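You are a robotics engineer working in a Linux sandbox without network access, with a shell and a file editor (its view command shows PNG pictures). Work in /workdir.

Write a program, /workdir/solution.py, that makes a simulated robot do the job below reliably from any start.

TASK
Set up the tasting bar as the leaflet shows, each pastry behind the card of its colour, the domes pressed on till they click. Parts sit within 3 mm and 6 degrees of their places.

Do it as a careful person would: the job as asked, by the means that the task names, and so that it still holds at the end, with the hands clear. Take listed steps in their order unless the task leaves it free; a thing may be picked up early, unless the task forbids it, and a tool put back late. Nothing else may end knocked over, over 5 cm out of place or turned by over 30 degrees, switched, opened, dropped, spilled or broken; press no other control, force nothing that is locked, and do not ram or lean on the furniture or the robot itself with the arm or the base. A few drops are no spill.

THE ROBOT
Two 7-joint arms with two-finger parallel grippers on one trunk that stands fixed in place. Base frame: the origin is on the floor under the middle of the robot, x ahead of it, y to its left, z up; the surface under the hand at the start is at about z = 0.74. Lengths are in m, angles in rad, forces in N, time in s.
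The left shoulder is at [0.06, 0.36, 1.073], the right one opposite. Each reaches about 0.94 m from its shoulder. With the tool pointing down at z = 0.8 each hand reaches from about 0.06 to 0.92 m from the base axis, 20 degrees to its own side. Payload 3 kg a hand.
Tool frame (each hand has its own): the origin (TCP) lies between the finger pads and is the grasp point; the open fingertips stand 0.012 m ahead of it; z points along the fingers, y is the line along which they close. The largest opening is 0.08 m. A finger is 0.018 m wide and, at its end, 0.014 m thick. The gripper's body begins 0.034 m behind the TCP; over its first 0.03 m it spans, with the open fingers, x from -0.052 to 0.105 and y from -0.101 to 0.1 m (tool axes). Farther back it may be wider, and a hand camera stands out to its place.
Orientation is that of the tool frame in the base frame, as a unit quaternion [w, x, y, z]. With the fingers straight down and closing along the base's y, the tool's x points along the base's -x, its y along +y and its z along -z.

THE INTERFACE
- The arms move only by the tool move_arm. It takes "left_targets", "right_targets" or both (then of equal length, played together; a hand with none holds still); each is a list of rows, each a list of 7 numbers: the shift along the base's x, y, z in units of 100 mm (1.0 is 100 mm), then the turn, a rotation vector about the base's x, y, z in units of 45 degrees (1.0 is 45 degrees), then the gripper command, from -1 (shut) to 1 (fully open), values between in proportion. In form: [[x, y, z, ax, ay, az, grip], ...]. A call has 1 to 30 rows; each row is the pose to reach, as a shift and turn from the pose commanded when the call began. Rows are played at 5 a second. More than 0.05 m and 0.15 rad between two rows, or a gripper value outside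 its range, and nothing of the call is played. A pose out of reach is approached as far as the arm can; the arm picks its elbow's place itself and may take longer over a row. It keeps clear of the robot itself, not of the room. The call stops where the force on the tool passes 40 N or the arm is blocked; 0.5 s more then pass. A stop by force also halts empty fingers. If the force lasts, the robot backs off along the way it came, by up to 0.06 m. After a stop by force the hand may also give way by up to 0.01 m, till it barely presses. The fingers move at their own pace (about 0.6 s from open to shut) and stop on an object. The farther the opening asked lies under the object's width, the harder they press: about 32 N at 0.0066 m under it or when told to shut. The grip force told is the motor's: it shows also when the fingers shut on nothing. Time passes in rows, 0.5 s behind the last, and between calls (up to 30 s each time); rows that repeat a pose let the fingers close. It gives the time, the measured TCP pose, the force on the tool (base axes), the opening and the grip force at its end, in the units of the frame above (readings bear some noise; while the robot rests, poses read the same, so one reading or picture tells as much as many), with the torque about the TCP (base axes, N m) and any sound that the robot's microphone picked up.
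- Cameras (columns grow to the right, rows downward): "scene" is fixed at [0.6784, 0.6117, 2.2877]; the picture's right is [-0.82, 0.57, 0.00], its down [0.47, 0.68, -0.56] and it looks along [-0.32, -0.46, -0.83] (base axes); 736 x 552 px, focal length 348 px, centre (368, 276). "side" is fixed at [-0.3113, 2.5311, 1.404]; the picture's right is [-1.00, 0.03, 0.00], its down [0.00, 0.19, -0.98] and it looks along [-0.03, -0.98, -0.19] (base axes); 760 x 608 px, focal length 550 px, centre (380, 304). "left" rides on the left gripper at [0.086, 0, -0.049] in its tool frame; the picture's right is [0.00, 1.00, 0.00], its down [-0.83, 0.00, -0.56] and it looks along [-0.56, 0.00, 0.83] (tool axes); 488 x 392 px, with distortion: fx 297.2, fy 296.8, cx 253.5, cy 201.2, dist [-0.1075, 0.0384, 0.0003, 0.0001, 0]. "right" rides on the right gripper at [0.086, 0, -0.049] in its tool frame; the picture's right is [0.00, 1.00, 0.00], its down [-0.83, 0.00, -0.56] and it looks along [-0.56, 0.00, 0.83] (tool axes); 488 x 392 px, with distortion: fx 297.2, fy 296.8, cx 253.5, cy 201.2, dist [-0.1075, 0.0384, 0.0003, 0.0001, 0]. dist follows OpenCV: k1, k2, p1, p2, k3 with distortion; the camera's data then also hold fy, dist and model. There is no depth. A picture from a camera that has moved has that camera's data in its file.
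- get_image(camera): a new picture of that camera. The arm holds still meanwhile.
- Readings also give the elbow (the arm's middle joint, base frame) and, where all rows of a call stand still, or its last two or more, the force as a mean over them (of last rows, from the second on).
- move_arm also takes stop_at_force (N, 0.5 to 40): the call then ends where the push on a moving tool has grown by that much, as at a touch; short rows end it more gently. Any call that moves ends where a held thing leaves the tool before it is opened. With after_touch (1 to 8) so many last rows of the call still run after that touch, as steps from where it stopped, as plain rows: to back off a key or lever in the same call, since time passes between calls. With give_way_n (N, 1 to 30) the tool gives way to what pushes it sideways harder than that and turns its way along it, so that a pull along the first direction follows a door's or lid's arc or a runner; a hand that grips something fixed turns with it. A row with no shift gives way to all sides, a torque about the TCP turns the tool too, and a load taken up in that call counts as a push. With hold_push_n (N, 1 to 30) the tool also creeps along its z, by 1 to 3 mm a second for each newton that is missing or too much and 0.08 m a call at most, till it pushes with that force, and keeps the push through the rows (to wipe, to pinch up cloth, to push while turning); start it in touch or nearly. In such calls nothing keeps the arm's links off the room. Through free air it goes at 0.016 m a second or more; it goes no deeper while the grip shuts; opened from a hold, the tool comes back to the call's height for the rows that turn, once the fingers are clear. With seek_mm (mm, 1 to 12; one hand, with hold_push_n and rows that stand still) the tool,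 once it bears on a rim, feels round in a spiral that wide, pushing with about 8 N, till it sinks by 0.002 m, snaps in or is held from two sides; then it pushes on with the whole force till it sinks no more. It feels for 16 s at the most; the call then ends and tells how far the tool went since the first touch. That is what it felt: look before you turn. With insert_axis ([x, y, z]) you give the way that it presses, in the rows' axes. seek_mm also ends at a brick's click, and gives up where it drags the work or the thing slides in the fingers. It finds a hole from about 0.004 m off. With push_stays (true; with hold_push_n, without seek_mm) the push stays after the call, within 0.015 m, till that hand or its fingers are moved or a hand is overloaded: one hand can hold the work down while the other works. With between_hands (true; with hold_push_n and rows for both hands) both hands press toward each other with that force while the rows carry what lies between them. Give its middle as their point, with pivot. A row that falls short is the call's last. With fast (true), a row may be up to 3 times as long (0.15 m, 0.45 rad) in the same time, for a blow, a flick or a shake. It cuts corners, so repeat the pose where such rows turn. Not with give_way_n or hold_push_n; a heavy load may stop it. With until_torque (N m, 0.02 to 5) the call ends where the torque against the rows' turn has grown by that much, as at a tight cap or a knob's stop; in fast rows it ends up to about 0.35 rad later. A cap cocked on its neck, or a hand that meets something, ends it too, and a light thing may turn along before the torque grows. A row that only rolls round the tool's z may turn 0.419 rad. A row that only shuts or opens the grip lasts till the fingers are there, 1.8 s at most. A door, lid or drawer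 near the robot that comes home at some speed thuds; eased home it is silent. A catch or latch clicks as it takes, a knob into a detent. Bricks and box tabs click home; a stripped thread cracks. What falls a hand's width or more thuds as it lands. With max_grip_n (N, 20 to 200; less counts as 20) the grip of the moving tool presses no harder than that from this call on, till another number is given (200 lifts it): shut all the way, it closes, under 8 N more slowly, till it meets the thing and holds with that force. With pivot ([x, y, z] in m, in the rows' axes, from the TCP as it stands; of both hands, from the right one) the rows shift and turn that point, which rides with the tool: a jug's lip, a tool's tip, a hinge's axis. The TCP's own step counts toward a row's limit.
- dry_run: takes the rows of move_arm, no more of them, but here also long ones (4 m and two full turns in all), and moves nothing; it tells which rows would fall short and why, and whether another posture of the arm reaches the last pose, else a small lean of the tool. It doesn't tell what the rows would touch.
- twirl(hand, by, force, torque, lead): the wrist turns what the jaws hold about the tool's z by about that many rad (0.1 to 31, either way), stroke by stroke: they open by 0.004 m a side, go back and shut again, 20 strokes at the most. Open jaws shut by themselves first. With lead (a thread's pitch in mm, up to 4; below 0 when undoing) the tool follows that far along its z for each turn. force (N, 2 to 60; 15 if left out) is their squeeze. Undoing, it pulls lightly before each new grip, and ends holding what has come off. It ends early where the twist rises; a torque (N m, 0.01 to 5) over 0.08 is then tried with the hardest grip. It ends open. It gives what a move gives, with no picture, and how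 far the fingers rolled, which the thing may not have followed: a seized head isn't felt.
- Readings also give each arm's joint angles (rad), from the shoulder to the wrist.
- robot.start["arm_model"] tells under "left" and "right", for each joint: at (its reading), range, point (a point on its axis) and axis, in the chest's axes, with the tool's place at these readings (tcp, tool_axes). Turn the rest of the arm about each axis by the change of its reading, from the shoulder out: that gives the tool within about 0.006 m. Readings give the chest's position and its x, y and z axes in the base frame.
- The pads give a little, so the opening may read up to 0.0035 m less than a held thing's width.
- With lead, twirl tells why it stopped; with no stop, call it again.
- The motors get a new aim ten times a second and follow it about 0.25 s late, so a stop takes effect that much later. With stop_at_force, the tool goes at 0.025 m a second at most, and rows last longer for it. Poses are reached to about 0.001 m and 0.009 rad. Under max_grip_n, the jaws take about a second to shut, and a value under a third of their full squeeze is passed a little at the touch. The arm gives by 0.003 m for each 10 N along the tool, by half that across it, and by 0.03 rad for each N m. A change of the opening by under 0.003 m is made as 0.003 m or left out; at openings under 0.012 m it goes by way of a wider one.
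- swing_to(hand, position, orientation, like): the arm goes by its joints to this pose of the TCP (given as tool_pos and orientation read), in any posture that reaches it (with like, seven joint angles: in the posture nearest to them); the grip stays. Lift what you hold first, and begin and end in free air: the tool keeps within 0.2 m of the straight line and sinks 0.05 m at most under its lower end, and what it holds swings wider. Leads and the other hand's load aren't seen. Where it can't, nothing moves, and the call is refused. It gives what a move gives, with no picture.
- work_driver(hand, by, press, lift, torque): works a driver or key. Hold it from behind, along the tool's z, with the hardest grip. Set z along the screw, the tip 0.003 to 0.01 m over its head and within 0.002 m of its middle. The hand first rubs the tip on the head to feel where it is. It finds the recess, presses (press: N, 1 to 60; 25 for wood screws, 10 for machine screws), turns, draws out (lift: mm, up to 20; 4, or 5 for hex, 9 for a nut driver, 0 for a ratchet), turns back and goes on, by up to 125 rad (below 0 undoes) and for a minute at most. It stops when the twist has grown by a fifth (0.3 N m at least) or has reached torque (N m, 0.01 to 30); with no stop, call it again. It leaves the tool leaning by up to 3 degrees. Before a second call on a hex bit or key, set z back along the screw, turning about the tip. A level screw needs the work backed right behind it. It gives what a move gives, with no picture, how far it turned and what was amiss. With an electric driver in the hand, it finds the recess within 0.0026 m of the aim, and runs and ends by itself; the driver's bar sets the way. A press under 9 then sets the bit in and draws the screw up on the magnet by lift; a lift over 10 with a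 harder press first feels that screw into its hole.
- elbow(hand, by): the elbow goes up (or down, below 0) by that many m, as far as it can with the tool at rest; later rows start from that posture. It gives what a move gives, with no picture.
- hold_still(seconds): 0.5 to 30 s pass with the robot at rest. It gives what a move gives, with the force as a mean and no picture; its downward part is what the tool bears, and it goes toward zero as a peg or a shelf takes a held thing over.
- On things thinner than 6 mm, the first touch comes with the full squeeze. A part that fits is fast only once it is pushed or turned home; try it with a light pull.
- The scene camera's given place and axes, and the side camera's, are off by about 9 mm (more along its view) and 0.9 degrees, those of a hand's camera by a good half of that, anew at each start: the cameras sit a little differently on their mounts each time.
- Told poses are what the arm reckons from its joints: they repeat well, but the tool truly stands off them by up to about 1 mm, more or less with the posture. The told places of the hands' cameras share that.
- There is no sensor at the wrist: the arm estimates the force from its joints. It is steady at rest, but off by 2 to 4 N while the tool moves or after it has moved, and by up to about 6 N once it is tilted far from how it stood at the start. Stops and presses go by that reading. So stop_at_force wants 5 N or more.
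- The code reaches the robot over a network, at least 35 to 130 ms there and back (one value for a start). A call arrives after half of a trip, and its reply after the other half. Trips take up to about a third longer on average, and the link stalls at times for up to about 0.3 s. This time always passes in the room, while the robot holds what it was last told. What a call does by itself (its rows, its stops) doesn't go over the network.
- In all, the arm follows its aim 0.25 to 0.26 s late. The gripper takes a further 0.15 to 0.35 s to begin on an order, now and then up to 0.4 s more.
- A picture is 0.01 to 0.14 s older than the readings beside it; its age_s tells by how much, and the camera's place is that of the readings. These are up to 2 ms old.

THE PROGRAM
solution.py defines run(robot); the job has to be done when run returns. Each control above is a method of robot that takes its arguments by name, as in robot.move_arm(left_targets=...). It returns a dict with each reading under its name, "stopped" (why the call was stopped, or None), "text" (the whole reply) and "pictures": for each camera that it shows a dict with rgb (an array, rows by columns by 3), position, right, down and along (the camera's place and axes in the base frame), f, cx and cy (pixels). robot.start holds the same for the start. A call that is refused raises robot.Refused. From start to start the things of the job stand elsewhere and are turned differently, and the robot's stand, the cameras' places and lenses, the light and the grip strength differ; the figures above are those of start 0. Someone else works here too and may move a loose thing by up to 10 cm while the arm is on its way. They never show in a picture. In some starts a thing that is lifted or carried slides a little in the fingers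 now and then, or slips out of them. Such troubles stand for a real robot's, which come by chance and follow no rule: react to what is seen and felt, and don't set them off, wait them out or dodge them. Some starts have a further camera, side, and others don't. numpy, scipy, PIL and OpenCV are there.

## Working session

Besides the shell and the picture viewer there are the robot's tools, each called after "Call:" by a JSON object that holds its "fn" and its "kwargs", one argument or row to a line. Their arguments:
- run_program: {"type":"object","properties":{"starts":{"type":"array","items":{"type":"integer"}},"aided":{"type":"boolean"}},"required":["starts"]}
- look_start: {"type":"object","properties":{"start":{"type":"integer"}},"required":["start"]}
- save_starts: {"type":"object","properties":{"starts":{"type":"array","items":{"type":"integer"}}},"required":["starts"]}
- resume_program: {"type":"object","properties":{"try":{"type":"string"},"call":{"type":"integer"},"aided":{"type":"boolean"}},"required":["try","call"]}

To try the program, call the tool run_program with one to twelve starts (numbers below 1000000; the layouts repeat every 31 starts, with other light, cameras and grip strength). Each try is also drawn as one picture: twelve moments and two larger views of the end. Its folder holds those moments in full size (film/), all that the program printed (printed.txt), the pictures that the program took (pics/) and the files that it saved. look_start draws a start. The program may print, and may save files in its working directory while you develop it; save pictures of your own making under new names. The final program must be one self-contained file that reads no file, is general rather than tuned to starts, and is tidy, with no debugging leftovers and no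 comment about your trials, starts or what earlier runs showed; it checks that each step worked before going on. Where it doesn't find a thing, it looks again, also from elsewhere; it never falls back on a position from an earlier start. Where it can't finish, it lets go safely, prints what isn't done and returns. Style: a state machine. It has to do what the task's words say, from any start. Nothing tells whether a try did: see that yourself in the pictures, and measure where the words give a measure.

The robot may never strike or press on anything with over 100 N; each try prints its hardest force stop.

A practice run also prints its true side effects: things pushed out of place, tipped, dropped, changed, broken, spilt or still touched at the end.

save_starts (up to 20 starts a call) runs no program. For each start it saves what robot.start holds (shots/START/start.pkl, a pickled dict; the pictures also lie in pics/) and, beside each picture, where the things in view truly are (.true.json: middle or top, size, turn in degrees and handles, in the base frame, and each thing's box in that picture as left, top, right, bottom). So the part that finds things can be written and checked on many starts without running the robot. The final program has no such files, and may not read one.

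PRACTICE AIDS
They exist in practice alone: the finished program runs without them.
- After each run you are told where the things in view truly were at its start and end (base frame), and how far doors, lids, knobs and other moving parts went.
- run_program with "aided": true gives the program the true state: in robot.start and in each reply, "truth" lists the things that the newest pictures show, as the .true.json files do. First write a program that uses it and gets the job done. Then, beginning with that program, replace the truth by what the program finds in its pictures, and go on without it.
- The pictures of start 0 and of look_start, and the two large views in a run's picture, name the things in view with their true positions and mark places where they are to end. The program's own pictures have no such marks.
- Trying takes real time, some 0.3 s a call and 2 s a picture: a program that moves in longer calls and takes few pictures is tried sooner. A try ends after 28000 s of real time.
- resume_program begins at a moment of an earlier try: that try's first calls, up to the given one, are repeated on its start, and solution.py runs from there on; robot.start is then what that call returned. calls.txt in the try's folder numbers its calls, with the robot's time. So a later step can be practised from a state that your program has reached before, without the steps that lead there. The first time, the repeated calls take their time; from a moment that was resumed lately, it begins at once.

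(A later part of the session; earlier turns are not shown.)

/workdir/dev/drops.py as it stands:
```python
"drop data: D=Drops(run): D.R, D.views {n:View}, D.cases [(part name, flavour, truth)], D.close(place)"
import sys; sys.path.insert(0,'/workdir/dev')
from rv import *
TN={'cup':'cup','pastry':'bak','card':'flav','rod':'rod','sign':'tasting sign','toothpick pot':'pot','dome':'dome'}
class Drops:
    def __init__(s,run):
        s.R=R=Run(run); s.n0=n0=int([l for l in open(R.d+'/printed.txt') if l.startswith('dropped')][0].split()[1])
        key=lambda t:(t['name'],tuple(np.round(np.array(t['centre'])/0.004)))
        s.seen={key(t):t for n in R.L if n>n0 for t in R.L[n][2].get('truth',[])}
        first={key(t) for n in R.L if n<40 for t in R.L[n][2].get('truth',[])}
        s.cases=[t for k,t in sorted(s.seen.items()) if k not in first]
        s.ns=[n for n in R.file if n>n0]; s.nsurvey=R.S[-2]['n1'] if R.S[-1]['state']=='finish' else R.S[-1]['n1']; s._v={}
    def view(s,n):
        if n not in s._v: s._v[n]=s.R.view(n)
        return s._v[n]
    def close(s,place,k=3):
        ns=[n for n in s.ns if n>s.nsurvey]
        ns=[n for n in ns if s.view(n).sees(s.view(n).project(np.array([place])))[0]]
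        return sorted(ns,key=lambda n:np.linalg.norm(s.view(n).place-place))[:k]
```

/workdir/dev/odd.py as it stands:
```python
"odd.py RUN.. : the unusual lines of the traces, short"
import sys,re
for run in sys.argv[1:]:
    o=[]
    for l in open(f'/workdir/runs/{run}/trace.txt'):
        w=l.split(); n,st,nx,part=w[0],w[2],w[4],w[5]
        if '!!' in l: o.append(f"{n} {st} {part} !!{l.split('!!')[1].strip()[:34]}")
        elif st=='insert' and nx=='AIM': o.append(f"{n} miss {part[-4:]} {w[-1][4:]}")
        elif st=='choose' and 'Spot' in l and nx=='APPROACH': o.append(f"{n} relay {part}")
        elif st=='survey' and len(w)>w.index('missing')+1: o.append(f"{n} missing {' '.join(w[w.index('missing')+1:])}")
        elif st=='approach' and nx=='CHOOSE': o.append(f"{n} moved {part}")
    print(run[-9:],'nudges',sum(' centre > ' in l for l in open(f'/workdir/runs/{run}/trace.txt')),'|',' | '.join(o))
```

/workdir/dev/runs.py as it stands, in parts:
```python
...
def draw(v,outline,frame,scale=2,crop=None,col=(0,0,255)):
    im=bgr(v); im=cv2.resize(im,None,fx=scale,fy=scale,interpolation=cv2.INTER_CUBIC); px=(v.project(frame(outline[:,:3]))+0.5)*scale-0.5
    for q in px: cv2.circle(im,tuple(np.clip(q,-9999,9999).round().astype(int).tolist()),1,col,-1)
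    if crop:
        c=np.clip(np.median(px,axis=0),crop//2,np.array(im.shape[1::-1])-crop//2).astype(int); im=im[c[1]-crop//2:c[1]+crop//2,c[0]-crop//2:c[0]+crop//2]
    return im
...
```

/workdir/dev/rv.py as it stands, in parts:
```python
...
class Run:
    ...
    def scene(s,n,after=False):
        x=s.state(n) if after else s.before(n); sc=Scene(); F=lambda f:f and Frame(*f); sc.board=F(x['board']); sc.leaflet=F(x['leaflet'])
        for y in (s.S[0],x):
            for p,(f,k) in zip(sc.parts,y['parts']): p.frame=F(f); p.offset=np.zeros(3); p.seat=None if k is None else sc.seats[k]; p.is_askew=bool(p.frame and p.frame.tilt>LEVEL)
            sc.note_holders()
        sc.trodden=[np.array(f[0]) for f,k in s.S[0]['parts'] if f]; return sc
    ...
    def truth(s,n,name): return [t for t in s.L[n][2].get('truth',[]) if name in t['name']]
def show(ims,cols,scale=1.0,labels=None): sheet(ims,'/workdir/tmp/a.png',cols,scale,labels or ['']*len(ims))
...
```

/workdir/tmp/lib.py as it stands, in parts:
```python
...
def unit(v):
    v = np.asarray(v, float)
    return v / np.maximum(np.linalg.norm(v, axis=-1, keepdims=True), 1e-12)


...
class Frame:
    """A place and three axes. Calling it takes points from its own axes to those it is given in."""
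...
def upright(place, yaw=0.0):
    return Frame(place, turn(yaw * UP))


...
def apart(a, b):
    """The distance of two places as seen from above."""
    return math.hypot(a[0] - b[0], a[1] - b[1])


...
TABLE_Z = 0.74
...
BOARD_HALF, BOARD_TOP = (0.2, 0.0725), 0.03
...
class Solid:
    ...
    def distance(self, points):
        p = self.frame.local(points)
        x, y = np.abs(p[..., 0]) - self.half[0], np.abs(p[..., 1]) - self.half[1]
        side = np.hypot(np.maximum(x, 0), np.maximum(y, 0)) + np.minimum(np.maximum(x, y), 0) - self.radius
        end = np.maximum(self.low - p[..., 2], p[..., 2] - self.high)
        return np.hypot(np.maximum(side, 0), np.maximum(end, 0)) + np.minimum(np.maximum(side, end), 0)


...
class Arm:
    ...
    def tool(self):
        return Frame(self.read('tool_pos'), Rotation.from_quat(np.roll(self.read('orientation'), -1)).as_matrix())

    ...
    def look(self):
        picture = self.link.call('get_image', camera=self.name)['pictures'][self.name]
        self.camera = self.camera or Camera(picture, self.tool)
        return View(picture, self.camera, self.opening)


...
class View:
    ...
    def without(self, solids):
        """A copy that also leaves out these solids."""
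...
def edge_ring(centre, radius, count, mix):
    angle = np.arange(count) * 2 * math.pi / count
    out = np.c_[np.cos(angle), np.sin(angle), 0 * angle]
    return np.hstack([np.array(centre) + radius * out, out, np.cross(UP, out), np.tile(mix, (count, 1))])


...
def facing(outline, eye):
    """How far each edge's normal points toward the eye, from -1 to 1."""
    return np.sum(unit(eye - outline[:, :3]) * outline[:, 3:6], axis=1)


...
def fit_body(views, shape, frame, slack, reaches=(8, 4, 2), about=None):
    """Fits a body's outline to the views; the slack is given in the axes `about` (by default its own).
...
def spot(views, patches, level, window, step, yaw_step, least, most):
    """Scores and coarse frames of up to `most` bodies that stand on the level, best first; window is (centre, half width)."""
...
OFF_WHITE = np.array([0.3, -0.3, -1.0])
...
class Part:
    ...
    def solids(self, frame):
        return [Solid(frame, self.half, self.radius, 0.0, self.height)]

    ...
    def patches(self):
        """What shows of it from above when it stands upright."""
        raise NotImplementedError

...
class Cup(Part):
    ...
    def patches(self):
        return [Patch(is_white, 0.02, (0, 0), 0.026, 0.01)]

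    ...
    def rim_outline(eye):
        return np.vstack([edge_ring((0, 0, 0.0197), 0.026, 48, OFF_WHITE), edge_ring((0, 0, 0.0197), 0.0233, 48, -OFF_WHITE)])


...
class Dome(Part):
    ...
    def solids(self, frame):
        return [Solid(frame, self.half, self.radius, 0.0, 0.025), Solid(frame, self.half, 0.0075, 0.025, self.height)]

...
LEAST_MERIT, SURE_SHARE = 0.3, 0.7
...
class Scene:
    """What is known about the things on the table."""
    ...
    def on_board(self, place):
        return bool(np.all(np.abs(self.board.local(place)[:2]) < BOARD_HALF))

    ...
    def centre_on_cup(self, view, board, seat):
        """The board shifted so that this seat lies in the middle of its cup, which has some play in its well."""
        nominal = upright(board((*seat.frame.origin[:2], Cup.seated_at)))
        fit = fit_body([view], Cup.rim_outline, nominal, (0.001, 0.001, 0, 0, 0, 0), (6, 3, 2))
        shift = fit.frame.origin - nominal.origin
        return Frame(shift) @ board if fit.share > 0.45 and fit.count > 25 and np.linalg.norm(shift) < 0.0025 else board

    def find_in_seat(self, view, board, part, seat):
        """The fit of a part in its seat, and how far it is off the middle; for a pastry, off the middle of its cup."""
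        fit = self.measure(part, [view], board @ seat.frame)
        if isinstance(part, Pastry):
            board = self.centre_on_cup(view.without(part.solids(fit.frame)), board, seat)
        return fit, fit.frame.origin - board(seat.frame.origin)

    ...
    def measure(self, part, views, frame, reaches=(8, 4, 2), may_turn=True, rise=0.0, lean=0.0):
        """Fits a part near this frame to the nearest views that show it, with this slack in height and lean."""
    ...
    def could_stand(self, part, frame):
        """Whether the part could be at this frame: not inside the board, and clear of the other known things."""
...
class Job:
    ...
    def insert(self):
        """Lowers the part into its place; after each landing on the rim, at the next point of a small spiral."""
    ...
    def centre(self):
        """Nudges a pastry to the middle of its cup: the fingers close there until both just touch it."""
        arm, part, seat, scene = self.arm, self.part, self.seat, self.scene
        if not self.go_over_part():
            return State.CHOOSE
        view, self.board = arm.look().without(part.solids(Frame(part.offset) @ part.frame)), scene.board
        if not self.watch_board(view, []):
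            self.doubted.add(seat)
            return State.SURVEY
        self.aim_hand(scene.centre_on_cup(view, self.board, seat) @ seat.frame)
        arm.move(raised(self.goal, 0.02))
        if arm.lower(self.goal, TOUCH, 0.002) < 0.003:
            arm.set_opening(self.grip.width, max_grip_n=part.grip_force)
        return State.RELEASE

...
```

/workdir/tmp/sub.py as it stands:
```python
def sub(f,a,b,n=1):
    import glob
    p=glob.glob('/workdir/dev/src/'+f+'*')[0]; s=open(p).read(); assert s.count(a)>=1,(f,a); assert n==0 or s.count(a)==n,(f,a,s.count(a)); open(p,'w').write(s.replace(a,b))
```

```bash
cd /workdir; cat > tmp/pg.py <<'E'
"dome phases: mean radial/tangential shift of tool, cup, pastry (truth) and force"
import sys; sys.path.insert(0,'/workdir/dev')
from drops import *
P=Scene().parts; D={}
def add(k,v): D.setdefault(k,[]).append(v)
for run in sys.argv[1:]:
    R=Run(run)
    for i,x in enumerate(R.S):
        if x['part'] is None: continue
        name=P[x['part']].name
        if x['state']!='release' or name not in('dome','cup','pastry'): continue
        j=i
        while R.S[j]['state'] not in('aim','centre','choose'): j-=1
        if R.S[j]['state']!='aim' or R.S[j-1]['state']!='carry' or R.S[i+1]['next']!='CHOOSE': continue
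        ins=R.S[j+1]; h='left' if 'left_targets' in R.L[ins['n1']][1] else 'right'; g=R.S[j]['goal']
        if abs(g[4])>.25: continue
        r=unit(g[:2]-(0.06,0.36 if h=='left' else -.36)); M=np.array([r,[-r[1],r[0]]])
        if len(sys.argv)<0: M=np.eye(2)
        def tr(nm,n):
            t=[t for t in R.truth(n,nm) if apart(t['centre'],g)<.015]
            return M@(np.array(t[0]['centre'])-g[:3])[:2]*1e3 if t else [np.nan]*2
        pts={'1before':ins['n0']+1,'2touch':ins['n0']+2,'3last':ins['n1'],'6open':x['n0']+1,'7up':R.S[i+1]['n1']}
        if name=='dome': pts|={'4click':R.S[i-1]['n1']-1,'5eased':R.S[i-1]['n1']}
        for k,n in pts.items():
            add(name+k,np.r_[M@(np.array(R.rd[n][h+'_tool_pos'])-g[:3])[:2]*1e3,(R.rd[n][h+'_tool_pos'][2]-g[2])*1e3,tr('cup',n),tr('bakpia',n),M@np.array(R.rd[n][h+'_ft_force'])[:2],R.rd[n][h+'_ft_force'][2]])
np.set_printoptions(linewidth=200,suppress=True)
print('tool r t z | cup r t | pastry r t | F')
import warnings; warnings.simplefilter('ignore')
for k,v in sorted(D.items()): v=np.array(v); print('%-14s'%k,len(v),np.round(np.nanmean(v,0),2),np.round(np.nanstd(v,0),1))
E
time python3 tmp/pg.py $(ls runs | grep -E "^(033|042|049|051)") 2>&1 | tail -34
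```

```text
tool r t z | cup r t | pastry r t | F
cup1before     102 [ 0.03  0.02 11.93  0.32 -0.01   nan   nan -0.14 -0.07  0.91] [0.4 0.3 0.9 0.6 0.6 nan nan 1.1 1.  1. ]
cup2touch      102 [ 0.18 -0.1   0.76  0.49 -0.04   nan   nan -0.18 -0.14  0.93] [0.4 0.4 1.3 0.6 0.6 nan nan 1.2 1.  0.9]
cup3last       102 [ 0.18 -0.08  0.58  0.49 -0.06   nan   nan -0.2  -0.21  0.71] [0.4 0.4 1.  0.5 0.6 nan nan 1.2 1.1 0.9]
cup6open       102 [ 0.13 -0.07  0.57  0.28 -0.05   nan   nan -0.04 -0.19  0.59] [0.4 0.4 1.  0.6 0.6 nan nan 1.2 1.  0.9]
cup7up         102 [-0.09  0.01 60.48  0.28 -0.05   nan   nan -0.04 -0.08 -0.69] [0.4 0.4 0.9 0.6 0.6 nan nan 1.1 1.  1. ]
dome1before    109 [-0.05  0.02  8.97 -0.54  0.12 -0.38  0.    0.03 -0.11  0.61] [0.4 0.4 0.8 0.6 0.6 0.8 0.9 1.  1.  1.1]
dome2touch     109 [ 0.52  0.04  0.84 -0.28  0.18 -0.19  0.   -0.12 -0.1   1.33] [0.4 0.4 1.6 0.7 0.8 0.9 0.9 1.1 1.  1.2]
dome3last      109 [ 0.61  0.05  0.17 -0.02  0.15  0.04 -0.02  0.   -0.1   1.61] [0.4 0.4 0.9 0.7 0.7 1.  0.9 1.1 1.  1.2]
dome4click     109 [ 0.84  0.09 -1.37  0.39  0.17  0.57  0.   -4.   -0.07 15.01] [0.5 0.4 0.9 0.7 0.8 1.  0.9 2.5 1.5 4.8]
dome5eased     109 [ 0.74  0.08 -1.27  0.34  0.15  0.52  0.02 -1.32 -0.01  8.39] [0.4 0.4 0.9 0.7 0.8 1.  0.9 1.9 1.4 2.4]
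dome6open      109 [ 0.59  0.08 -1.11  0.05  0.17  0.18  0.03  0.22 -0.11  0.39] [0.4 0.4 0.9 0.7 0.7 1.  0.9 1.1 1.  1. ]
dome7up        109 [-0.02  0.05 54.67  0.05  0.17  0.18  0.03 -0.03 -0.12 -0.58] [0.3 0.4 1.9 0.7 0.7 1.  0.9 1.  1.1 1.1]
pastry1before  95 [-0.03 -0.   12.86 -0.55 -0.25 -0.18 -0.02 -0.03 -0.12  0.77] [0.3 0.4 1.1 0.6 0.8 0.8 0.8 1.2 1.  1.1]
pastry2touch   95 [ 0.07 -0.02  0.08 -0.55 -0.25 -0.12 -0.09 -0.04 -0.14  0.78] [0.3 0.4 0.4 0.6 0.8 0.7 0.9 1.1 1.2 1.2]
pastry3last    95 [ 0.07 -0.02  0.08 -0.55 -0.25 -0.12 -0.09 -0.04 -0.14  0.78] [0.3 0.4 0.4 0.6 0.8 0.7 0.9 1.1 1.2 1.2]
pastry6open    95 [ 0.07 -0.01  0.11 -0.54 -0.24 -0.05 -0.06 -0.08 -0.15  0.86] [0.3 0.4 0.3 0.7 0.8 0.8 1.  1.2 1.2 1.2]
pastry7up      95 [-0.15 -0.05 60.14 -0.54 -0.24 -0.05 -0.06  0.05 -0.22 -0.85] [0.3 0.4 0.4 0.7 0.8 0.8 1.  1.1 1.  1.1]
real	0m6.793s
user	0m6.777s
sys	0m0.192s
```

```bash
cd /workdir; cat > tmp/ph.py <<'E'
"bias of the cup rim fit against truth, in camera-horizontal axes, for some rim heights"
import sys; sys.path.insert(0,'/workdir/dev')
from drops import *
P=Scene().parts; D={}
def add(k,v): D.setdefault(k,[]).append(v)
for run in sys.argv[1:]:
    R=Run(run)
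    for i,x in enumerate(R.S):
        if x['part'] is None: continue
        name=P[x['part']].name
        if x['state'] not in('aim','check') or name not in('dome','pastry') or x['next'] not in('INSERT','CHOOSE') or (x['state'],name)==('check','dome'): continue
        if x['state']=='aim' and R.S[i-1]['state']!='carry': continue
        n=max(m for m in R.file if m<=x['n1']); sc=R.scene(n,True); p=sc.parts[x['part']]; v=R.view(n)
        f=v.tool@Frame(*x['held']) if x['held'] else p.frame
        t=[t for t in R.truth(n,'cup') if apart(t['centre'],f.origin)<.015 and t['centre'][2]>.77]
        if not t: continue
        t=np.array(t[0]['centre']); v=v.without(p.solids(f)*p.is_soft)
        seat=min(sc.seats[:4],key=lambda s:apart(sc.board(s.frame.origin),t))
        fit=fit_body([v],Cup.rim_outline,upright(sc.board(seat.frame.origin)),(.001,.001,0,0,0,0),(6,3,2))
        if fit.share<.45 or fit.count<=25: add('bad',[0]); continue
        d=(t-v.place); a=unit(d[:2]); e=(fit.frame.origin-t)[:2]*1e3; h=R.L[n][1]['camera']; r=unit(t[:2]-(0.06,0.36 if h=='left' else -.36))
        add(name+x['state'],[e@a,e@(-a[1],a[0]),np.hypot(*d[:2])/-d[2],a@r])
        add('all',[e@a,e@(-a[1],a[0]),np.hypot(*d[:2])/-d[2],a@r,*e,*a,*r])
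        if x['state']=='check':
            tp=[t for t in R.truth(n,p.flavour+' bak')]
            if tp:
                e=(sc.measure(p,[R.view(n)],p.frame).frame.origin-tp[0]['centre'])[:2]*1e3; add('pastry fit',[e@a,e@(-a[1],a[0])])
for k,v in sorted(D.items()): v=np.array(v); print('%-14s'%k,len(v),np.round(v.mean(0),2)[:4],np.round(v.std(0),2)[:4])
v=np.array(D['all']); A=np.vstack([np.c_[v[:,6]*v[:,2],v[:,6],v[:,8]],np.c_[v[:,7]*v[:,2],v[:,7],v[:,9]]]); y=np.r_[v[:,4],v[:,5]]
for cols in ([0],[1],[2],[0,2],[1,2],[0,1,2]):
    c=np.linalg.lstsq(A[:,cols],y,rcond=None)[0]; print(cols,np.round(c,2),np.std(y-A[:,cols]@c).round(3))
E
time python3 tmp/ph.py $(ls runs | grep -E "^(042|049|051)") 2>&1 | tail -34
```

```text
all            346 [0.35 0.06 0.78 0.59] [0.71 0.43 0.23 0.44]
bad            4 [0.] [0.]
domeaim        97 [0.69 0.1  0.74 0.76] [0.56 0.48 0.12 0.32]
pastry fit     153 [-0.    0.06] [0.54 0.41]
pastryaim      96 [0.76 0.   0.99 0.51] [0.58 0.38 0.3  0.47]
pastrycheck    153 [-0.12  0.08  0.67  0.52] [0.57 0.43 0.13 0.46]
[0] [0.47] 0.576
[1] [0.35] 0.585
[2] [0.17] 0.622
[0, 2] [ 0.54 -0.09] 0.572
[1, 2] [ 0.38 -0.05] 0.583
[0, 1, 2] [ 0.75 -0.18 -0.09] 0.571
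real	0m33.161s
user	0m31.055s
sys	0m1.991s
```

```bash
cd /workdir; sed -n '1,/^def fit_body/p' dev/src/15_edges.py; grep -n "def draw" -A14 dev/runs.py
```

```text
# ---------------------------------------------------------------- fitting outlines to pictures
# An outline is an array with a row per edge point: place, outward normal, tangent, and the mix of (red, green, blue)
# that rises outward across the edge. The tangent's length tells over how many pixels to each side the edge is averaged.

LIGHTER = np.array([1, 1, 1]) / 3


def edge_line(a, b, normal, count, mix, spread=1.0):
    a, b = np.array(a, float), np.array(b, float)
    places = a + (b - a) * np.linspace(0, 1, count)[:, None]
    return np.hstack([places, np.tile(np.r_[normal, spread * unit(b - a), mix], (count, 1))])


def edge_ring(centre, radius, count, mix):
    angle = np.arange(count) * 2 * math.pi / count
    out = np.c_[np.cos(angle), np.sin(angle), 0 * angle]
    return np.hstack([np.array(centre) + radius * out, out, np.cross(UP, out), np.tile(mix, (count, 1))])


def revolved(profile, count=32):
    """The corner points of a round body, from (radius, height) pairs."""
    return np.vstack([edge_ring((0, 0, z), radius, count, LIGHTER)[:, :3] for radius, z in profile])


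def silhouette(points, eye, count, mix):
    """The outline of the convex body with these corner points, as seen from the eye."""
    look = unit(points.mean(axis=0) - eye)
    right = unit(np.cross(look, (0.3, 0.1, 1.0)))
    flat = (points - eye) @ np.c_[right, np.cross(look, right)] / ((points - eye) @ look)[:, None]
    order = cv2.convexHull((flat * 1000).astype(np.float32), returnPoints=False).ravel()
    order = np.r_[order, order[0]]
    run = np.r_[0, np.cumsum(np.linalg.norm(np.diff(flat[order], axis=0), axis=1))]
    at = np.interp((np.arange(count) + 0.5) / count * run[-1], run, np.arange(len(run)))
    a, b = points[order[at.astype(int)]], points[order[at.astype(int) + 1]]
    places = a + (b - a) * (at % 1)[:, None]
    normals = unit(np.cross(b - a, places - eye))
    normals *= np.sign(np.sum(normals * (places - points.mean(axis=0)), axis=1))[:, None]
    return np.hstack([places, normals, unit(np.cross(places - eye, normals)), np.tile(mix, (count, 1))])


def facing(outline, eye):
    """How far each edge's normal points toward the eye, from -1 to 1."""
    return np.sum(unit(eye - outline[:, :3]) * outline[:, 3:6], axis=1)


class Match:
    """The edges of a picture that lie within `reach` pixels of an outline."""

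    def __init__(self, view, outline, frame, reach, colour=None):
        pixels = view.project(frame(outline[:, :3]))
        along = unit(view.project(frame(outline[:, :3] + outline[:, 6:9] * 1e-4)) - pixels)
        across = np.c_[-along[:, 1], along[:, 0]]
        outward = view.project(frame(outline[:, :3] + outline[:, 3:6] * 1e-4)) - pixels
        across *= np.where(np.sum(outward * across, axis=1) < 0, -1, 1)[:, None]
        offsets = np.arange(-reach - 1, reach + 1.01, 0.5)
        scan = pixels[:, None] + offsets[:, None] * across[:, None]
        image = view.colour if colour is None else colour
        spread = along * np.linalg.norm(outline[:, 6:9], axis=1, keepdims=True)
        profile = sum(sample(image, scan + k * spread[:, None]) for k in (-1, 0, 1)) / 3
        level = np.sum(profile * outline[:, None, 9:], axis=2) / (0.15 + profile.mean(axis=(1, 2)))[:, None]
        slope = level[:, 2:] - level[:, :-2]
        peak, row = 1 + np.argmax(slope[:, 1:-1], axis=1), np.arange(len(outline))
        before, top, after = slope[row, peak - 1], slope[row, peak], slope[row, peak + 1]
        fine = np.clip(0.5 * (before - after) / np.minimum(before - 2 * top + after, -1e-9), -1, 1)
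        found = pixels + (offsets[peak + 1] + 0.5 * fine)[:, None] * across
        visible = view.sees if colour is None else view.inside
        seen = visible(pixels) & visible(found)
        good = seen & (top > 0.03) & (top >= before) & (top >= after)
        self.view, self.seen = view, int(seen.sum())
        self.points, self.found, self.across = outline[good, :3], found[good], across[good]

    def misses(self, frame):
        return np.sum((self.view.project(frame(self.points)) - self.found) * self.across, axis=1)


def solve(misses, start, slack, reach):
    """Robust least squares over the unknowns that have some slack; the slack also ties them to zero."""
    free, scale = np.flatnonzero(slack), max(0.6, reach / 4)

    def after(step):
        unknowns = start.copy()
        unknowns[free] += step * slack[free]
        return unknowns

    def residuals(step):
        e = misses(after(step))
        return np.r_[np.sign(e) * scale * np.sqrt(np.log1p((e / scale) ** 2)), after(step)[free] / slack[free]]

    return after(least_squares(residuals, np.zeros(len(free)), ftol=1e-4, x_scale=1.0, max_nfev=25).x)


Fit = namedtuple('Fit', 'frame share count seen')


def fit_body(views, shape, frame, slack, reaches=(8, 4, 2), about=None):
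59:def draw(v,outline,frame,scale=2,crop=None,col=(0,0,255)):
60-    im=bgr(v); im=cv2.resize(im,None,fx=scale,fy=scale,interpolation=cv2.INTER_CUBIC); px=(v.project(frame(outline[:,:3]))+0.5)*scale-0.5
61-    for q in px: cv2.circle(im,tuple(np.clip(q,-9999,9999).round().astype(int).tolist()),1,col,-1)
62-    if crop:
63-        c=np.clip(np.median(px,axis=0),crop//2,np.array(im.shape[1::-1])-crop//2).astype(int); im=im[c[1]-crop//2:c[1]+crop//2,c[0]-crop//2:c[0]+crop//2]
64-    return im
65-def side(v,c,nx,ny,res,grid=5,gain=150):
66-    d=np.array(c)-v.place; d[2]=0; d/=np.linalg.norm(d); ex=np.array([d[1],-d[0],0]); ey=np.array([0,0,1.])
67-    gx,gy=np.meshgrid((np.arange(nx)-nx//2)*res,-(np.arange(ny)-ny//2)*res)
68-    uv=v.project(np.array(c)+gx[...,None]*ex+gy[...,None]*ey).astype(np.float32)
69-    im=cv2.remap(bgr(v,gain),uv[...,0],uv[...,1],cv2.INTER_CUBIC); k=grid/1000/res
70-    for i in range(-40,41):
71-        x=int(round(nx//2+i*k)); y=int(round(ny//2-i*k))
72-        if i%2==0: cv2.putText(im,str(i*grid),(x-10,12),0,.35,(0,0,255)); cv2.putText(im,str(i*grid),(0,y+4),0,.35,(0,0,255))
73-        for j in range(-40,41): cv2.circle(im,(x,int(round(ny//2-j*k))),1,(0,0,255),-1)
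```

```bash
cd /workdir; cat > tmp/pi.py <<'E'
"collect cup-rim views: (kind, far/close, view, nominal, truth)"
import sys; sys.path.insert(0,'/workdir/dev')
from drops import *
P=Scene().parts
def cases(runs):
  for run in runs:
    R=Run(run)
    for i,x in enumerate(R.S):
        if x['part'] is None: continue
        name=P[x['part']].name
        if x['state'] not in('aim','check') or name not in('dome','pastry') or x['next'] not in('INSERT','CHOOSE') or (x['state'],name)==('check','dome'): continue
        if x['state']=='aim' and R.S[i-1]['state']!='carry': continue
        for k,n in enumerate(m for m in R.file if x['n0']<m<=x['n1']):
            sc=R.scene(n,True); p=sc.parts[x['part']]; v=R.view(n)
            f=v.tool@Frame(*x['held']) if x['held'] else p.frame
            t=[t for t in R.truth(n,'cup') if apart(t['centre'],f.origin)<.015 and t['centre'][2]>.77]
            if not t: continue
            t=np.array(t[0]['centre']); v=v.without(p.solids(f)*p.is_soft)
            seat=min(sc.seats[:4],key=lambda s:apart(sc.board(s.frame.origin),t))
            yield run,name+x['state']+str(k),v,upright(sc.board(seat.frame.origin)),t
if __name__=='__main__':
    ims=[]; L=[]
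    for run,k,v,f,t in cases(['049_start103']):
        if L.count(k)>=2: continue
        fit=fit_body([v],Cup.rim_outline,f,(.001,.001,0,0,0,0),(6,3,2))
        ims.append(draw(v,Cup.rim_outline(None),fit.frame,2,380)); L.append(k)
    show(ims,4,0.9,L)
E
python3 tmp/pi.py
```

```text
(no output)
```

View /workdir/tmp/a.png

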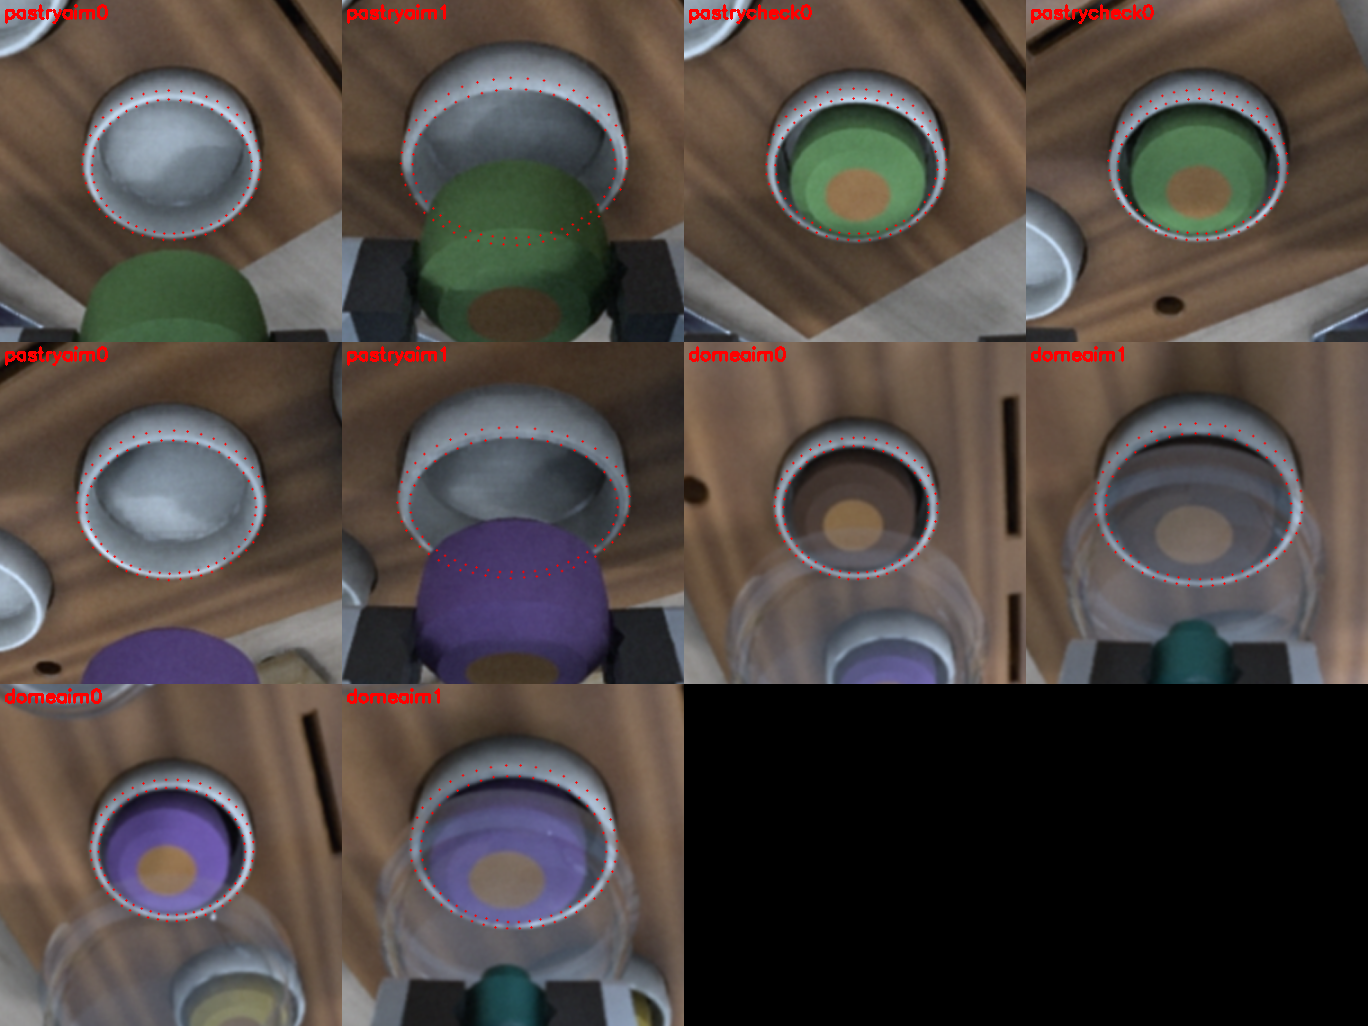

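```bash
cd /workdir; cat > tmp/pj.py <<'E'
import sys; sys.path.insert(0,'/workdir/tmp')
from pi import *
D={}
def mk(z,lim,ro=.026,ri=.0233):
    def f(eye):
        o=np.vstack([edge_ring((0,0,z),ro,48,OFF_WHITE),edge_ring((0,0,z),ri,48,-OFF_WHITE)])
        return o[facing(o,eye)*np.repeat([1,-1],48)<lim]
    return f
V={'old':mk(.0197,2),'z205':mk(.0205,2),'z205 l.2':mk(.0205,.2),'z205 l.2 r':mk(.0205,.2,.0258,.023)}
for run,k,v,f,t in cases(sys.argv[1:]):
    a=unit((t-v.place)[:2])
    for name,sh in V.items():
        fit=fit_body([v],sh,f,(.001,.001,0,0,0,0),(6,3,2)); e=(fit.frame.origin-t)[:2]*1e3
        D.setdefault((name,k),[]).append([e@a,e@(-a[1],a[0]),fit.share,fit.count])
for k,v in sorted(D.items()): v=np.array(v); print('%-30s'%(k,),len(v),np.round(v.mean(0),2)[:4],np.round(v.std(0),2)[:2],np.round(v.min(0),2)[2:])
E
time python3 tmp/pj.py $(ls runs | grep -E "^(042|049|051)") 2>&1 | tail -34; sed -n '/def without/,/^    def /p' dev/src/10_view.py
```

```text
('old', 'domeaim0')            98 [ 0.55  0.09  0.87 83.23] [0.56 0.5 ] [ 0.68 65.  ]
('old', 'domeaim1')            98 [ 0.69  0.1   0.74 70.89] [0.55 0.48] [ 0.43 39.  ]
('old', 'pastryaim0')          96 [6.500e-01 2.000e-02 8.300e-01 7.279e+01] [0.54 0.4 ] [ 0.62 40.  ]
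('old', 'pastryaim1')          96 [ 0.76  0.    0.73 43.24] [0.58 0.38] [ 0.53 31.  ]
('old', 'pastrycheck0')        156 [-0.11  0.08  0.81 35.02] [0.6  0.43] [ 0.61 24.  ]
('z205', 'domeaim0')           98 [1.700e-01 8.000e-02 8.400e-01 8.083e+01] [0.58 0.49] [ 0.58 56.  ]
('z205', 'domeaim1')           98 [ 0.24  0.09  0.72 68.82] [0.56 0.48] [ 0.48 39.  ]
('z205', 'pastryaim0')         96 [1.600e-01 3.000e-02 7.800e-01 6.826e+01] [0.59 0.39] [ 0.52 39.  ]
('z205', 'pastryaim1')         96 [2.000e-01 1.000e-02 7.200e-01 4.295e+01] [0.58 0.38] [ 0.49 30.  ]
('z205', 'pastrycheck0')       156 [-0.45  0.08  0.79 34.85] [0.65 0.42] [ 0.49 20.  ]
('z205 l.2', 'domeaim0')       98 [-2.000e-02  8.000e-02  9.300e-01  5.783e+01] [0.58 0.49] [ 0.71 43.  ]
('z205 l.2', 'domeaim1')       98 [ 0.09  0.08  0.82 48.18] [0.56 0.47] [ 0.52 30.  ]
('z205 l.2', 'pastryaim0')     96 [6.000e-02 2.000e-02 8.700e-01 4.897e+01] [0.57 0.38] [ 0.56 32.  ]
('z205 l.2', 'pastryaim1')     96 [1.700e-01 1.000e-02 8.000e-01 3.226e+01] [0.63 0.38] [ 0.57 23.  ]
('z205 l.2', 'pastrycheck0')   156 [-0.42  0.08  0.87 29.78] [0.55 0.42] [ 0.5 16. ]
('z205 l.2 r', 'domeaim0')     98 [-0.21  0.08  0.94 58.3 ] [0.59 0.49] [ 0.9 53. ]
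('z205 l.2 r', 'domeaim1')     98 [-0.18  0.09  0.9  52.94] [0.58 0.47] [ 0.65 37.  ]
('z205 l.2 r', 'pastryaim0')   96 [-2.400e-01  2.000e-02  9.300e-01  5.242e+01] [0.58 0.38] [ 0.79 43.  ]
('z205 l.2 r', 'pastryaim1')   96 [-0.2   0.    0.83 33.74] [0.63 0.38] [ 0.54 22.  ]
('z205 l.2 r', 'pastrycheck0') 156 [-0.7   0.08  0.91 30.75] [0.56 0.42] [ 0.73 20.  ]
    def without(self, solids):
        """A copy that also leaves out these solids."""
        view = copy.copy(self)
        view.clear = self.clear.copy()
        for solid in solids:
            points = solid.hull[self.frame.local(solid.hull)[:, 2] > 0.005]
            if len(points) > 2:
                view.hide(points, 1)
        return view

    def project(self, points):
real	0m46.452s
user	0m45.241s
sys	0m1.287s
```

```bash
cd /workdir; sed -i 's/v=v.without(p.solids(f)\*p.is_soft)/v=v.without(p.solids(f)*(p.is_soft and x["state"]=="aim"))/' tmp/pi.py; sed -i "s/^V=.*/np.set_printoptions(suppress=True); V={'a':mk(.0202,.2,.0258,.023),'b':mk(.02,.2,.0256,.0228),'c':mk(.02,.4,.0256,.0228)}/" tmp/pj.py; python3 tmp/pj.py $(ls runs | grep -E "^(042|049|051)") 2>&1 | tail -34
```

```text
('a', 'domeaim0')              98 [-0.04  0.09  0.94 58.11] [0.59 0.49] [ 0.88 54.  ]
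('a', 'domeaim1')              98 [ 0.03  0.09  0.88 51.86] [0.57 0.47] [ 0.67 38.  ]
('a', 'pastryaim0')            96 [-0.06  0.02  0.92 52.14] [0.56 0.38] [ 0.78 44.  ]
('a', 'pastryaim1')            96 [ 0.01  0.    0.82 33.51] [0.62 0.38] [ 0.59 24.  ]
('a', 'pastrycheck0')          156 [-0.08  0.08  0.92 55.24] [0.52 0.42] [ 0.67 39.  ]
('b', 'domeaim0')              98 [ 0.01  0.1   0.89 55.04] [0.58 0.48] [ 0.72 46.  ]
('b', 'domeaim1')              98 [ 0.08  0.11  0.77 45.37] [0.56 0.47] [ 0.5 30. ]
('b', 'pastryaim0')            96 [-0.05  0.02  0.86 48.59] [0.55 0.39] [ 0.67 38.  ]
('b', 'pastryaim1')            96 [-0.05 -0.    0.75 30.65] [0.62 0.39] [ 0.52 21.  ]
('b', 'pastrycheck0')          156 [-0.03  0.08  0.85 51.11] [0.52 0.43] [ 0.53 31.  ]
('c', 'domeaim0')              98 [ 0.06  0.13  0.75 60.2 ] [0.57 0.49] [ 0.58 47.  ]
('c', 'domeaim1')              98 [ 0.08  0.13  0.67 47.7 ] [0.56 0.49] [ 0.44 33.  ]
('c', 'pastryaim0')            96 [ 0.    0.02  0.73 50.18] [0.55 0.4 ] [ 0.56 38.  ]
('c', 'pastryaim1')            96 [-0.05 -0.01  0.66 32.61] [0.62 0.39] [ 0.47 22.  ]
('c', 'pastrycheck0')          156 [ 0.01  0.07  0.73 54.05] [0.53 0.44] [ 0.5 34. ]
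```

```bash
cd /workdir; cp -r dev/src dev/src_v9; cat > tmp/e.py <<'E'
from sub import sub
sub('25','''        return np.vstack([edge_ring((0, 0, 0.0197), 0.026, 48, OFF_WHITE), edge_ring((0, 0, 0.0197), 0.0233, 48, -OFF_WHITE)])
''','''        """The edges of the rim, but not where they stand against the cup's own wall."""
        outer, inner = (edge_ring((0, 0, 0.0202), radius, 48, side * OFF_WHITE) for radius, side in ((0.0258, 1), (0.023, -1)))
        return np.vstack([outer[facing(outer, eye) < 0.2], inner[facing(inner, eye) > -0.2]])
''')
sub('30','fit.share > 0.45 and fit.count > 25 and np.linalg.norm(shift)','fit.share > 0.45 and fit.count > 18 and np.linalg.norm(shift)')
sub('30','board = self.centre_on_cup(view.without(part.solids(fit.frame)), board, seat)','board = self.centre_on_cup(view, board, seat)')
sub('50','view, self.board = arm.look().without(part.solids(Frame(part.offset) @ part.frame)), scene.board','view, self.board = arm.look(), scene.board')
E
(cd tmp; python3 e.py); cat dev/t_first.py | head -30; time python3 dev/t_first.py 049_start100 049_start101 049_start103 049_start104 049_start112 049_start120 048_start35 | tail
```

```text
"first survey again, against the logged frames; also the weakest true and the strongest false merit"
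import sys,time; sys.path.insert(0,'/workdir/dev')
from drops import *
for run in sys.argv[1:]:
    R=Run(run); n1=R.S[0]['n1']
    try: views=[R.view(n) for n in R.file if n<=n1]
    except Exception as e: print(run,'no pics'); continue
    old=R.scene(n1,True); sc=Scene(); sc.board,sc.leaflet=old.board,old.leaflet; o=[]
    c0=Scene.candidates
    def c1(self,part,*a):
        f=c0(self,part,*a); ok=[any(str(q)==str(part) and q.frame and apart(q.frame.origin,x.origin)<.005 for q in old.parts) for m,x in f]
        t=min([m for (m,x),k in zip(f,ok) if k] or [0]); w=max([m for (m,x),k in zip(f,ok) if not k] or [0])
        if t<.55 or w>.25: o.append('%s %.2f/%.2f'%(str(part)[:8],t,w))
        return f
    Scene.candidates=c1; sc.find_missing(views,False); Scene.candidates=c0
    print(run,[str(p) for p in sc.parts if not p.frame or not any(str(q)==str(p) and q.frame and apart(q.frame.origin,p.frame.origin)<.003 for q in old.parts)],'; '.join(o),flush=True)
049_start100 [] sign 0.54/0.20; yellow p 0.54/0.00; green ca 0.88/0.32; yellow c 0.66/0.27; brown ca 0.84/0.33
049_start101 [] sign 0.58/0.27; toothpic 0.55/0.13; cup 0.49/0.18; yellow c 0.54/0.09; brown ca 0.71/0.29
049_start103 [] toothpic 0.49/0.13; cup 0.52/0.06; rod 0.66/0.36; brown ca 0.82/0.30
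049_start104 [] yellow p 0.54/0.00; purple c 0.90/0.30
049_start112 [] sign 0.60/0.28; toothpic 0.46/0.10; cup 0.45/0.09; purple p 0.52/0.00; green ca 0.90/0.30; brown ca 0.85/0.47
049_start120 [] purple p 0.46/0.00; brown ca 0.79/0.27
048_start35 [] sign 0.54/0.21; cup 0.54/0.12; green ca 0.89/0.30; yellow c 0.62/0.29; purple c 0.89/0.28; brown ca 0.72/0.33
real	2m27.324s
user	3m54.846s
sys	0m1.647s
```

```bash
cd /workdir; python3 dev/odd.py 051_start114 | cut -c1-200 | grep -i rod | head -30; python3 tmp/tt.py 051_start114 rod 700 1400 | head -30
```

```text
700 aim ([0.866, 0.124, 0.813], 83.0, 0) err [-1, 0, 1] tilt 0 w35.0
706 check ([0.866, 0.124, 0.813], 83.0, 0) err [-1, 0, 1] tilt 0 w45.1
710 approach ([0.866, 0.124, 0.813], 83.0, 0) err [-1, 0, 1] tilt 0 w62.2
713 grasp ([0.866, 0.124, 0.813], 83.0, 0) err [-1, 0, 1] tilt 0 w62.2
719 grasp ([0.866, 0.124, 0.813], 83.0, 0) err [-1, 0, 1] tilt 0 w49.4
722 aim ([0.866, 0.124, 0.813], 83.0, 0) err [-1, 0, 1] tilt 0 w49.2
725 aim ([0.866, 0.124, 0.813], 83.0, 0) err [-1, 0, 1] tilt 0 w49.2
732 check ([0.866, 0.124, 0.813], 83.0, 0) err [-1, 0, 1] tilt 0 w59.3
736 approach ([0.866, 0.124, 0.813], 83.0, 0) err [-1, 0, 1] tilt 0 w64.3
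739 grasp ([0.866, 0.124, 0.813], 83.0, 0) err [-1, 0, 1] tilt 0 w64.3
743 grasp ([0.866, 0.124, 0.813], 83.0, 0) err [-1, 0, 1] tilt 0 w49.9
746 aim ([0.866, 0.124, 0.813], 83.0, 0) err [-1, 0, 1] tilt 0 w49.9
749 aim ([0.866, 0.124, 0.813], 83.0, 0) err [-1, 0, 1] tilt 0 w49.9
756 check ([0.866, 0.124, 0.813], 83.0, 0) err [-1, 0, 1] tilt 0 w59.0
760 approach ([0.866, 0.124, 0.813], 83.0, 0) err [-1, 0, 1] tilt 0 w64.1
763 grasp ([0.866, 0.124, 0.813], 83.0, 0) err [-1, 0, 1] tilt 0 w64.1
767 grasp ([0.866, 0.124, 0.813], 83.0, 0) err [-1, 0, 1] tilt 0 w50.2
825 survey ([0.866, 0.124, 0.813], 83.0, 0) err [-1, 0, 1] tilt 0 w79.9
829 approach ([0.866, 0.124, 0.813], 83.0, 0) err [-1, 0, 1] tilt 0 w59.0
832 grasp ([0.866, 0.124, 0.813], 83.0, 0) err [-1, 0, 1] tilt 0 w59.0
837 grasp ([0.866, 0.124, 0.813], 83.0, 0) err [-1, 0, 1] tilt 0 w49.2
840 aim ([0.866, 0.124, 0.813], 83.0, 0) err [-1, 0, 1] tilt 0 w49.0
843 aim ([0.866, 0.124, 0.813], 83.0, 0) err [-1, 0, 1] tilt 0 w49.0
849 check ([0.866, 0.124, 0.813], 83.0, 0) err [-1, 0, 1] tilt 0 w59.0
854 approach ([0.866, 0.124, 0.813], 83.0, 0) err [-1, 0, 1] tilt 0 w62.2
857 grasp ([0.866, 0.124, 0.813], 83.0, 0) err [-1, 0, 1] tilt 0 w62.2
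862 grasp ([0.866, 0.124, 0.813], 83.0, 0) err [-1, 0, 1] tilt 0 w49.2
865 aim ([0.866, 0.124, 0.813], 83.0, 0) err [-1, 0, 1] tilt 0 w49.2
868 aim ([0.866, 0.124, 0.813], 83.0, 0) err [-1, 0, 1] tilt 0 w49.2
873 aim ([0.866, 0.124, 0.813], 83.0, 0) err [-1, 0, 1] tilt 0 w49.2
```

```bash
cd /workdir; grep -n " rod " runs/051_start114/trace.txt | cut -c1-150 | head -24; cat dev/exp_inject.py
```

```text
206:1061 1630 choose > APPROACH rod l cost 4 yaw -30>-31 pitch -20 Seat
207:1061 1641 approach > GRASP rod l M(0.7,0.7 0.89 107)
208:1067 1650 grasp > CARRY rod l M(-0.7,0.3 0.90 108) H(0.0,0.0 p0.0 y0.0 1.00 57)
209:1078 1714 survey > CHOOSE rod l Rto(0.1,-0.0 0.92 183) Rdo(0.9,-0.4 0.97 155) Rdo(0.6,-1.2 0.91 144) Rdo(0.0,0.9 0.94 150) Rdo(1.0,0.0 0.97 154) R
210:1126 1714 choose > APPROACH rod l cost 4 yaw -60>-61 pitch -20 Seat
211:1126 1756 approach > GRASP rod l M(0.1,-0.0 0.73 88)
212:1133 1764 grasp > SURVEY rod l left4.0 !!the hand met something on its way down
213:1137 1820 survey > CHOOSE rod l Rto(0.0,-0.2 0.85 170) Rdo(0.8,-0.4 0.99 158) Rdo(0.4,-1.1 0.94 148) Rdo(-0.1,1.2 0.96 152) Rdo(1.0,0.2 0.96 152) 
214:1185 1820 choose > APPROACH rod l cost 5 yaw 0>-1 pitch -20 Seat
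215:1185 1857 approach > GRASP rod l M(0.5,0.0 0.76 91)
216:1192 1866 grasp > SURVEY rod l left4.2 !!the hand met something on its way down
217:1196 1922 survey > CHOOSE rod l Rto(0.1,-0.2 0.91 181) Rdo(0.8,-0.4 0.96 153) Rdo(0.5,-1.1 0.92 146) Rdo(-0.0,1.1 0.99 157) Rdo(1.0,-0.0 1.00 159)
218:1244 1922 choose > APPROACH rod l cost 5 yaw -40>-41 pitch -20 Seat
219:1244 1964 approach > GRASP rod l M(0.0,0.7 0.90 108)
220:1251 1973 grasp > CARRY rod l M(0.3,-0.2 0.89 107) H(0.0,0.0 p0.0 y0.0 1.00 57)
221:1262 2037 survey > CHOOSE rod l Rto(0.1,-0.2 0.85 168) Rdo(0.8,-0.3 0.98 156) Rdo(0.6,-1.3 0.96 150) Rdo(-0.2,1.0 0.94 149) Rdo(1.0,-0.1 0.97 154)
222:1310 2037 choose > APPROACH rod l cost 4 yaw 0>-1 pitch -20 Seat
223:1310 2078 approach > GRASP rod l M(1.0,0.3 0.74 89)
224:1317 2084 grasp > SURVEY rod l left4.1 !!the hand met something on its way down
225:1320 2140 survey > CHOOSE rod l Rto(0.2,-0.2 0.83 164) Rdo(1.0,-0.4 1.00 159) Rdo(0.8,-1.1 0.96 151) Rdo(0.1,1.1 0.96 153) Rdo(1.1,-0.1 0.97 154) 
226:1368 2140 choose > APPROACH rod l cost 5 yaw -170>-171 pitch 20 Seat
227:1368 2180 approach > GRASP rod l M(0.6,-0.1 0.74 89)
228:1376 2189 grasp > SURVEY rod l left3.8 !!the hand met something on its way down
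229:1380 2247 survey > CHOOSE rod l Rto(0.2,-0.4 0.90 179) Rdo(0.9,-0.6 1.00 159) Rdo(0.5,-1.1 0.97 153) Rdo(0.0,1.1 0.97 155) Rdo(1.0,0.1 0.98 156) R


def run(robot):
    import random
    key = int(abs(robot.start['left_tool_pos'][0]) * 1e5); rnd = random.Random(key + SEED)
    job = Job(robot); sc = job.scene; dropped = set()
    kinds = KINDS[key % len(KINDS)] if isinstance(KINDS, list) else KINDS
    job.given_up.update(s for s in sc.seats if s.kind.name not in kinds)
    carry = Job.carry
    def carry2(self):
        part, arm = self.part, self.arm
        if part in dropped or part.name not in DROP or not isinstance(self.seat, Seat) or rnd.random() > DROP[part.name]: return carry(self)
        dropped.add(part)
        route = find_route(arm, arm.pose, raised(self.plan.place, LOOK_HEIGHT), sc.solids(), hand_body(arm.opening, part, self.held))
        if route:
            poses = spaced([arm.pose, *route], 0.18 / ROWS_A_SECOND, 0.125)
            k = rnd.randrange(min(2, len(poses) - 1), len(poses))
            if k: arm.play(poses[:k])
        arm.set_opening(self.grip.width + 0.006)
        arm.set_opening(self.grip.width + 0.02)
        return self.lose('TEST DROP')
    Job.carry = carry2
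    job.run()
```

```bash
cd /workdir; cat > tmp/e.py <<'E'
from sub import sub
sub('30','''        spotted = [(score, frame) for score, frame in spot(views, part.patches(), level, window, 0.002, part.yaw_step, 0.15, 24)
                   if self.could_stand(part, frame) and (window or self.on_board(frame.origin) == (level > TABLE_Z + 0.012))]
''','''        spotted = [(score, frame) for score, frame in spot(views, part.patches(), level, window, 0.002, part.yaw_step, 0.15, 24)
                   if self.could_stand(part, frame) and (window or self.has_floor(frame.origin))]
''')
sub('30','''    def touches_others(self, part, frame):''','''    def has_floor(self, place):
        """Whether the table, the board or a holder could bear something at this place and height."""
        return (self.on_board(place) == (place[2] > TABLE_Z + 0.012)
                or any(solid.distance(place) < 0.002 for solid in self.holders.values()))

    def touches_others(self, part, frame):''')
sub('30','''                heights = dict.fromkeys([0.0, BOARD_TOP, first.seated_at + first.sunk] + [first.seated_at] * (first.name != 'dome'), 0.9) | heights
''','''                levels = [0.0, HOLDER_TOP, BOARD_TOP, first.seated_at + first.sunk] + [first.seated_at] * (first.name != 'dome')
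                heights = dict.fromkeys(levels, 0.9) | heights
''')
sub('30','LEAST_MERIT, SURE_SHARE = 0.3, 0.7\n','HOLDER_TOP = 0.0235     # of the rack and the stand\nLEAST_MERIT, SURE_SHARE = 0.3, 0.7\n')
E
(cd tmp; python3 e.py); grep -n " rod " runs/051_start117/trace.txt | grep -v "survey >" | cut -c1-150 | head -32
```

```text
238:1324 2009 choose > APPROACH rod r cost 3 yaw 70>69 pitch -10 Seat
239:1324 2013 approach > GRASP rod r M(0.1,-0.3 0.92 110)
240:1328 2022 grasp > CARRY rod r M(-0.2,-0.1 1.00 104) H(0.0,0.0 p0.0 y0.0 0.88 52)
242:1393 2094 choose > APPROACH rod r cost 2 yaw 100>99 pitch 0 Seat
243:1393 2127 approach > GRASP rod r M(-0.5,1.2 0.80 96)
244:1397 2136 grasp > SURVEY rod r left6.0 !!the hand met something on its way down
246:1455 2200 choose > APPROACH rod r cost 2 yaw 40>39 pitch 0 Seat
247:1455 2234 approach > GRASP rod r M(1.7,1.2 0.73 88)
248:1459 2242 grasp > SURVEY rod r left6.1 !!the hand met something on its way down
250:1517 2306 choose > APPROACH rod r cost 3 yaw 30>29 pitch -10 Seat
251:1517 2341 approach > GRASP rod r M(0.0,0.1 0.91 109)
252:1521 2350 grasp > CARRY rod r M(-0.0,-0.0 1.00 105) H(0.0,0.0 p0.0 y0.0 0.73 43)
254:1580 2413 choose > APPROACH rod r cost 15 yaw -25>-60 pitch 6 Spot
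255:1580 2448 approach > GRASP rod r M(1.0,-0.6 0.91 120) M(1.1,-0.6 0.92 123)
256:1584 2460 grasp > CARRY rod r M(-1.5,-1.0 0.41 47) left3.7 H(0.0,0.0 p0.0 y0.0 0.59 16)
257:1593 2468 carry > AIM rod r
258:1595 2472 aim > INSERT rod r H(0.0,0.0 p0.0 y0.0 0.37 10) H(0.0,0.0 p0.0 y0.0 0.41 11)
259:1599 2477 insert > RELEASE rod r left21.0
260:1602 2480 release > CHECK rod r
261:1604 2482 check > SURVEY rod r !!did not stay where it was set down
263:1661 2555 choose > APPROACH rod r cost 8 yaw 97>100 pitch 35 Spot
264:1661 2588 approach > GRASP rod r M(-0.4,-0.6 0.81 116) M(-0.4,-0.7 0.87 125)
265:1665 2598 grasp > CARRY rod r M(0.0,0.6 0.89 118) M(-0.1,2.4 0.92 121) H(0.0,0.0 p0.0 y0.0 1.00 50)
266:1673 2602 carry > AIM rod r
267:1675 2607 aim > INSERT rod r H(0.0,0.0 p0.0 y0.0 1.00 50) H(0.0,0.0 p0.0 y0.0 1.00 50)
268:1679 2611 insert > RELEASE rod r left21.6
269:1682 2614 release > CHECK rod r
270:1684 2616 check > SURVEY rod r !!did not stay where it was set down
272:1741 2684 choose > APPROACH rod r cost 9 yaw -57>-80 pitch 35 Spot
273:1741 2721 approach > GRASP rod r M(-0.3,0.1 0.88 127) M(-0.3,0.1 0.88 127)
274:1745 2732 grasp > CARRY rod r M(0.2,-0.7 0.89 118) M(1.0,-2.0 0.92 122) left1.8 H(0.0,0.0 p0.0 y0.0 1.00 55)
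275:1754 2737 carry > AIM rod r
```

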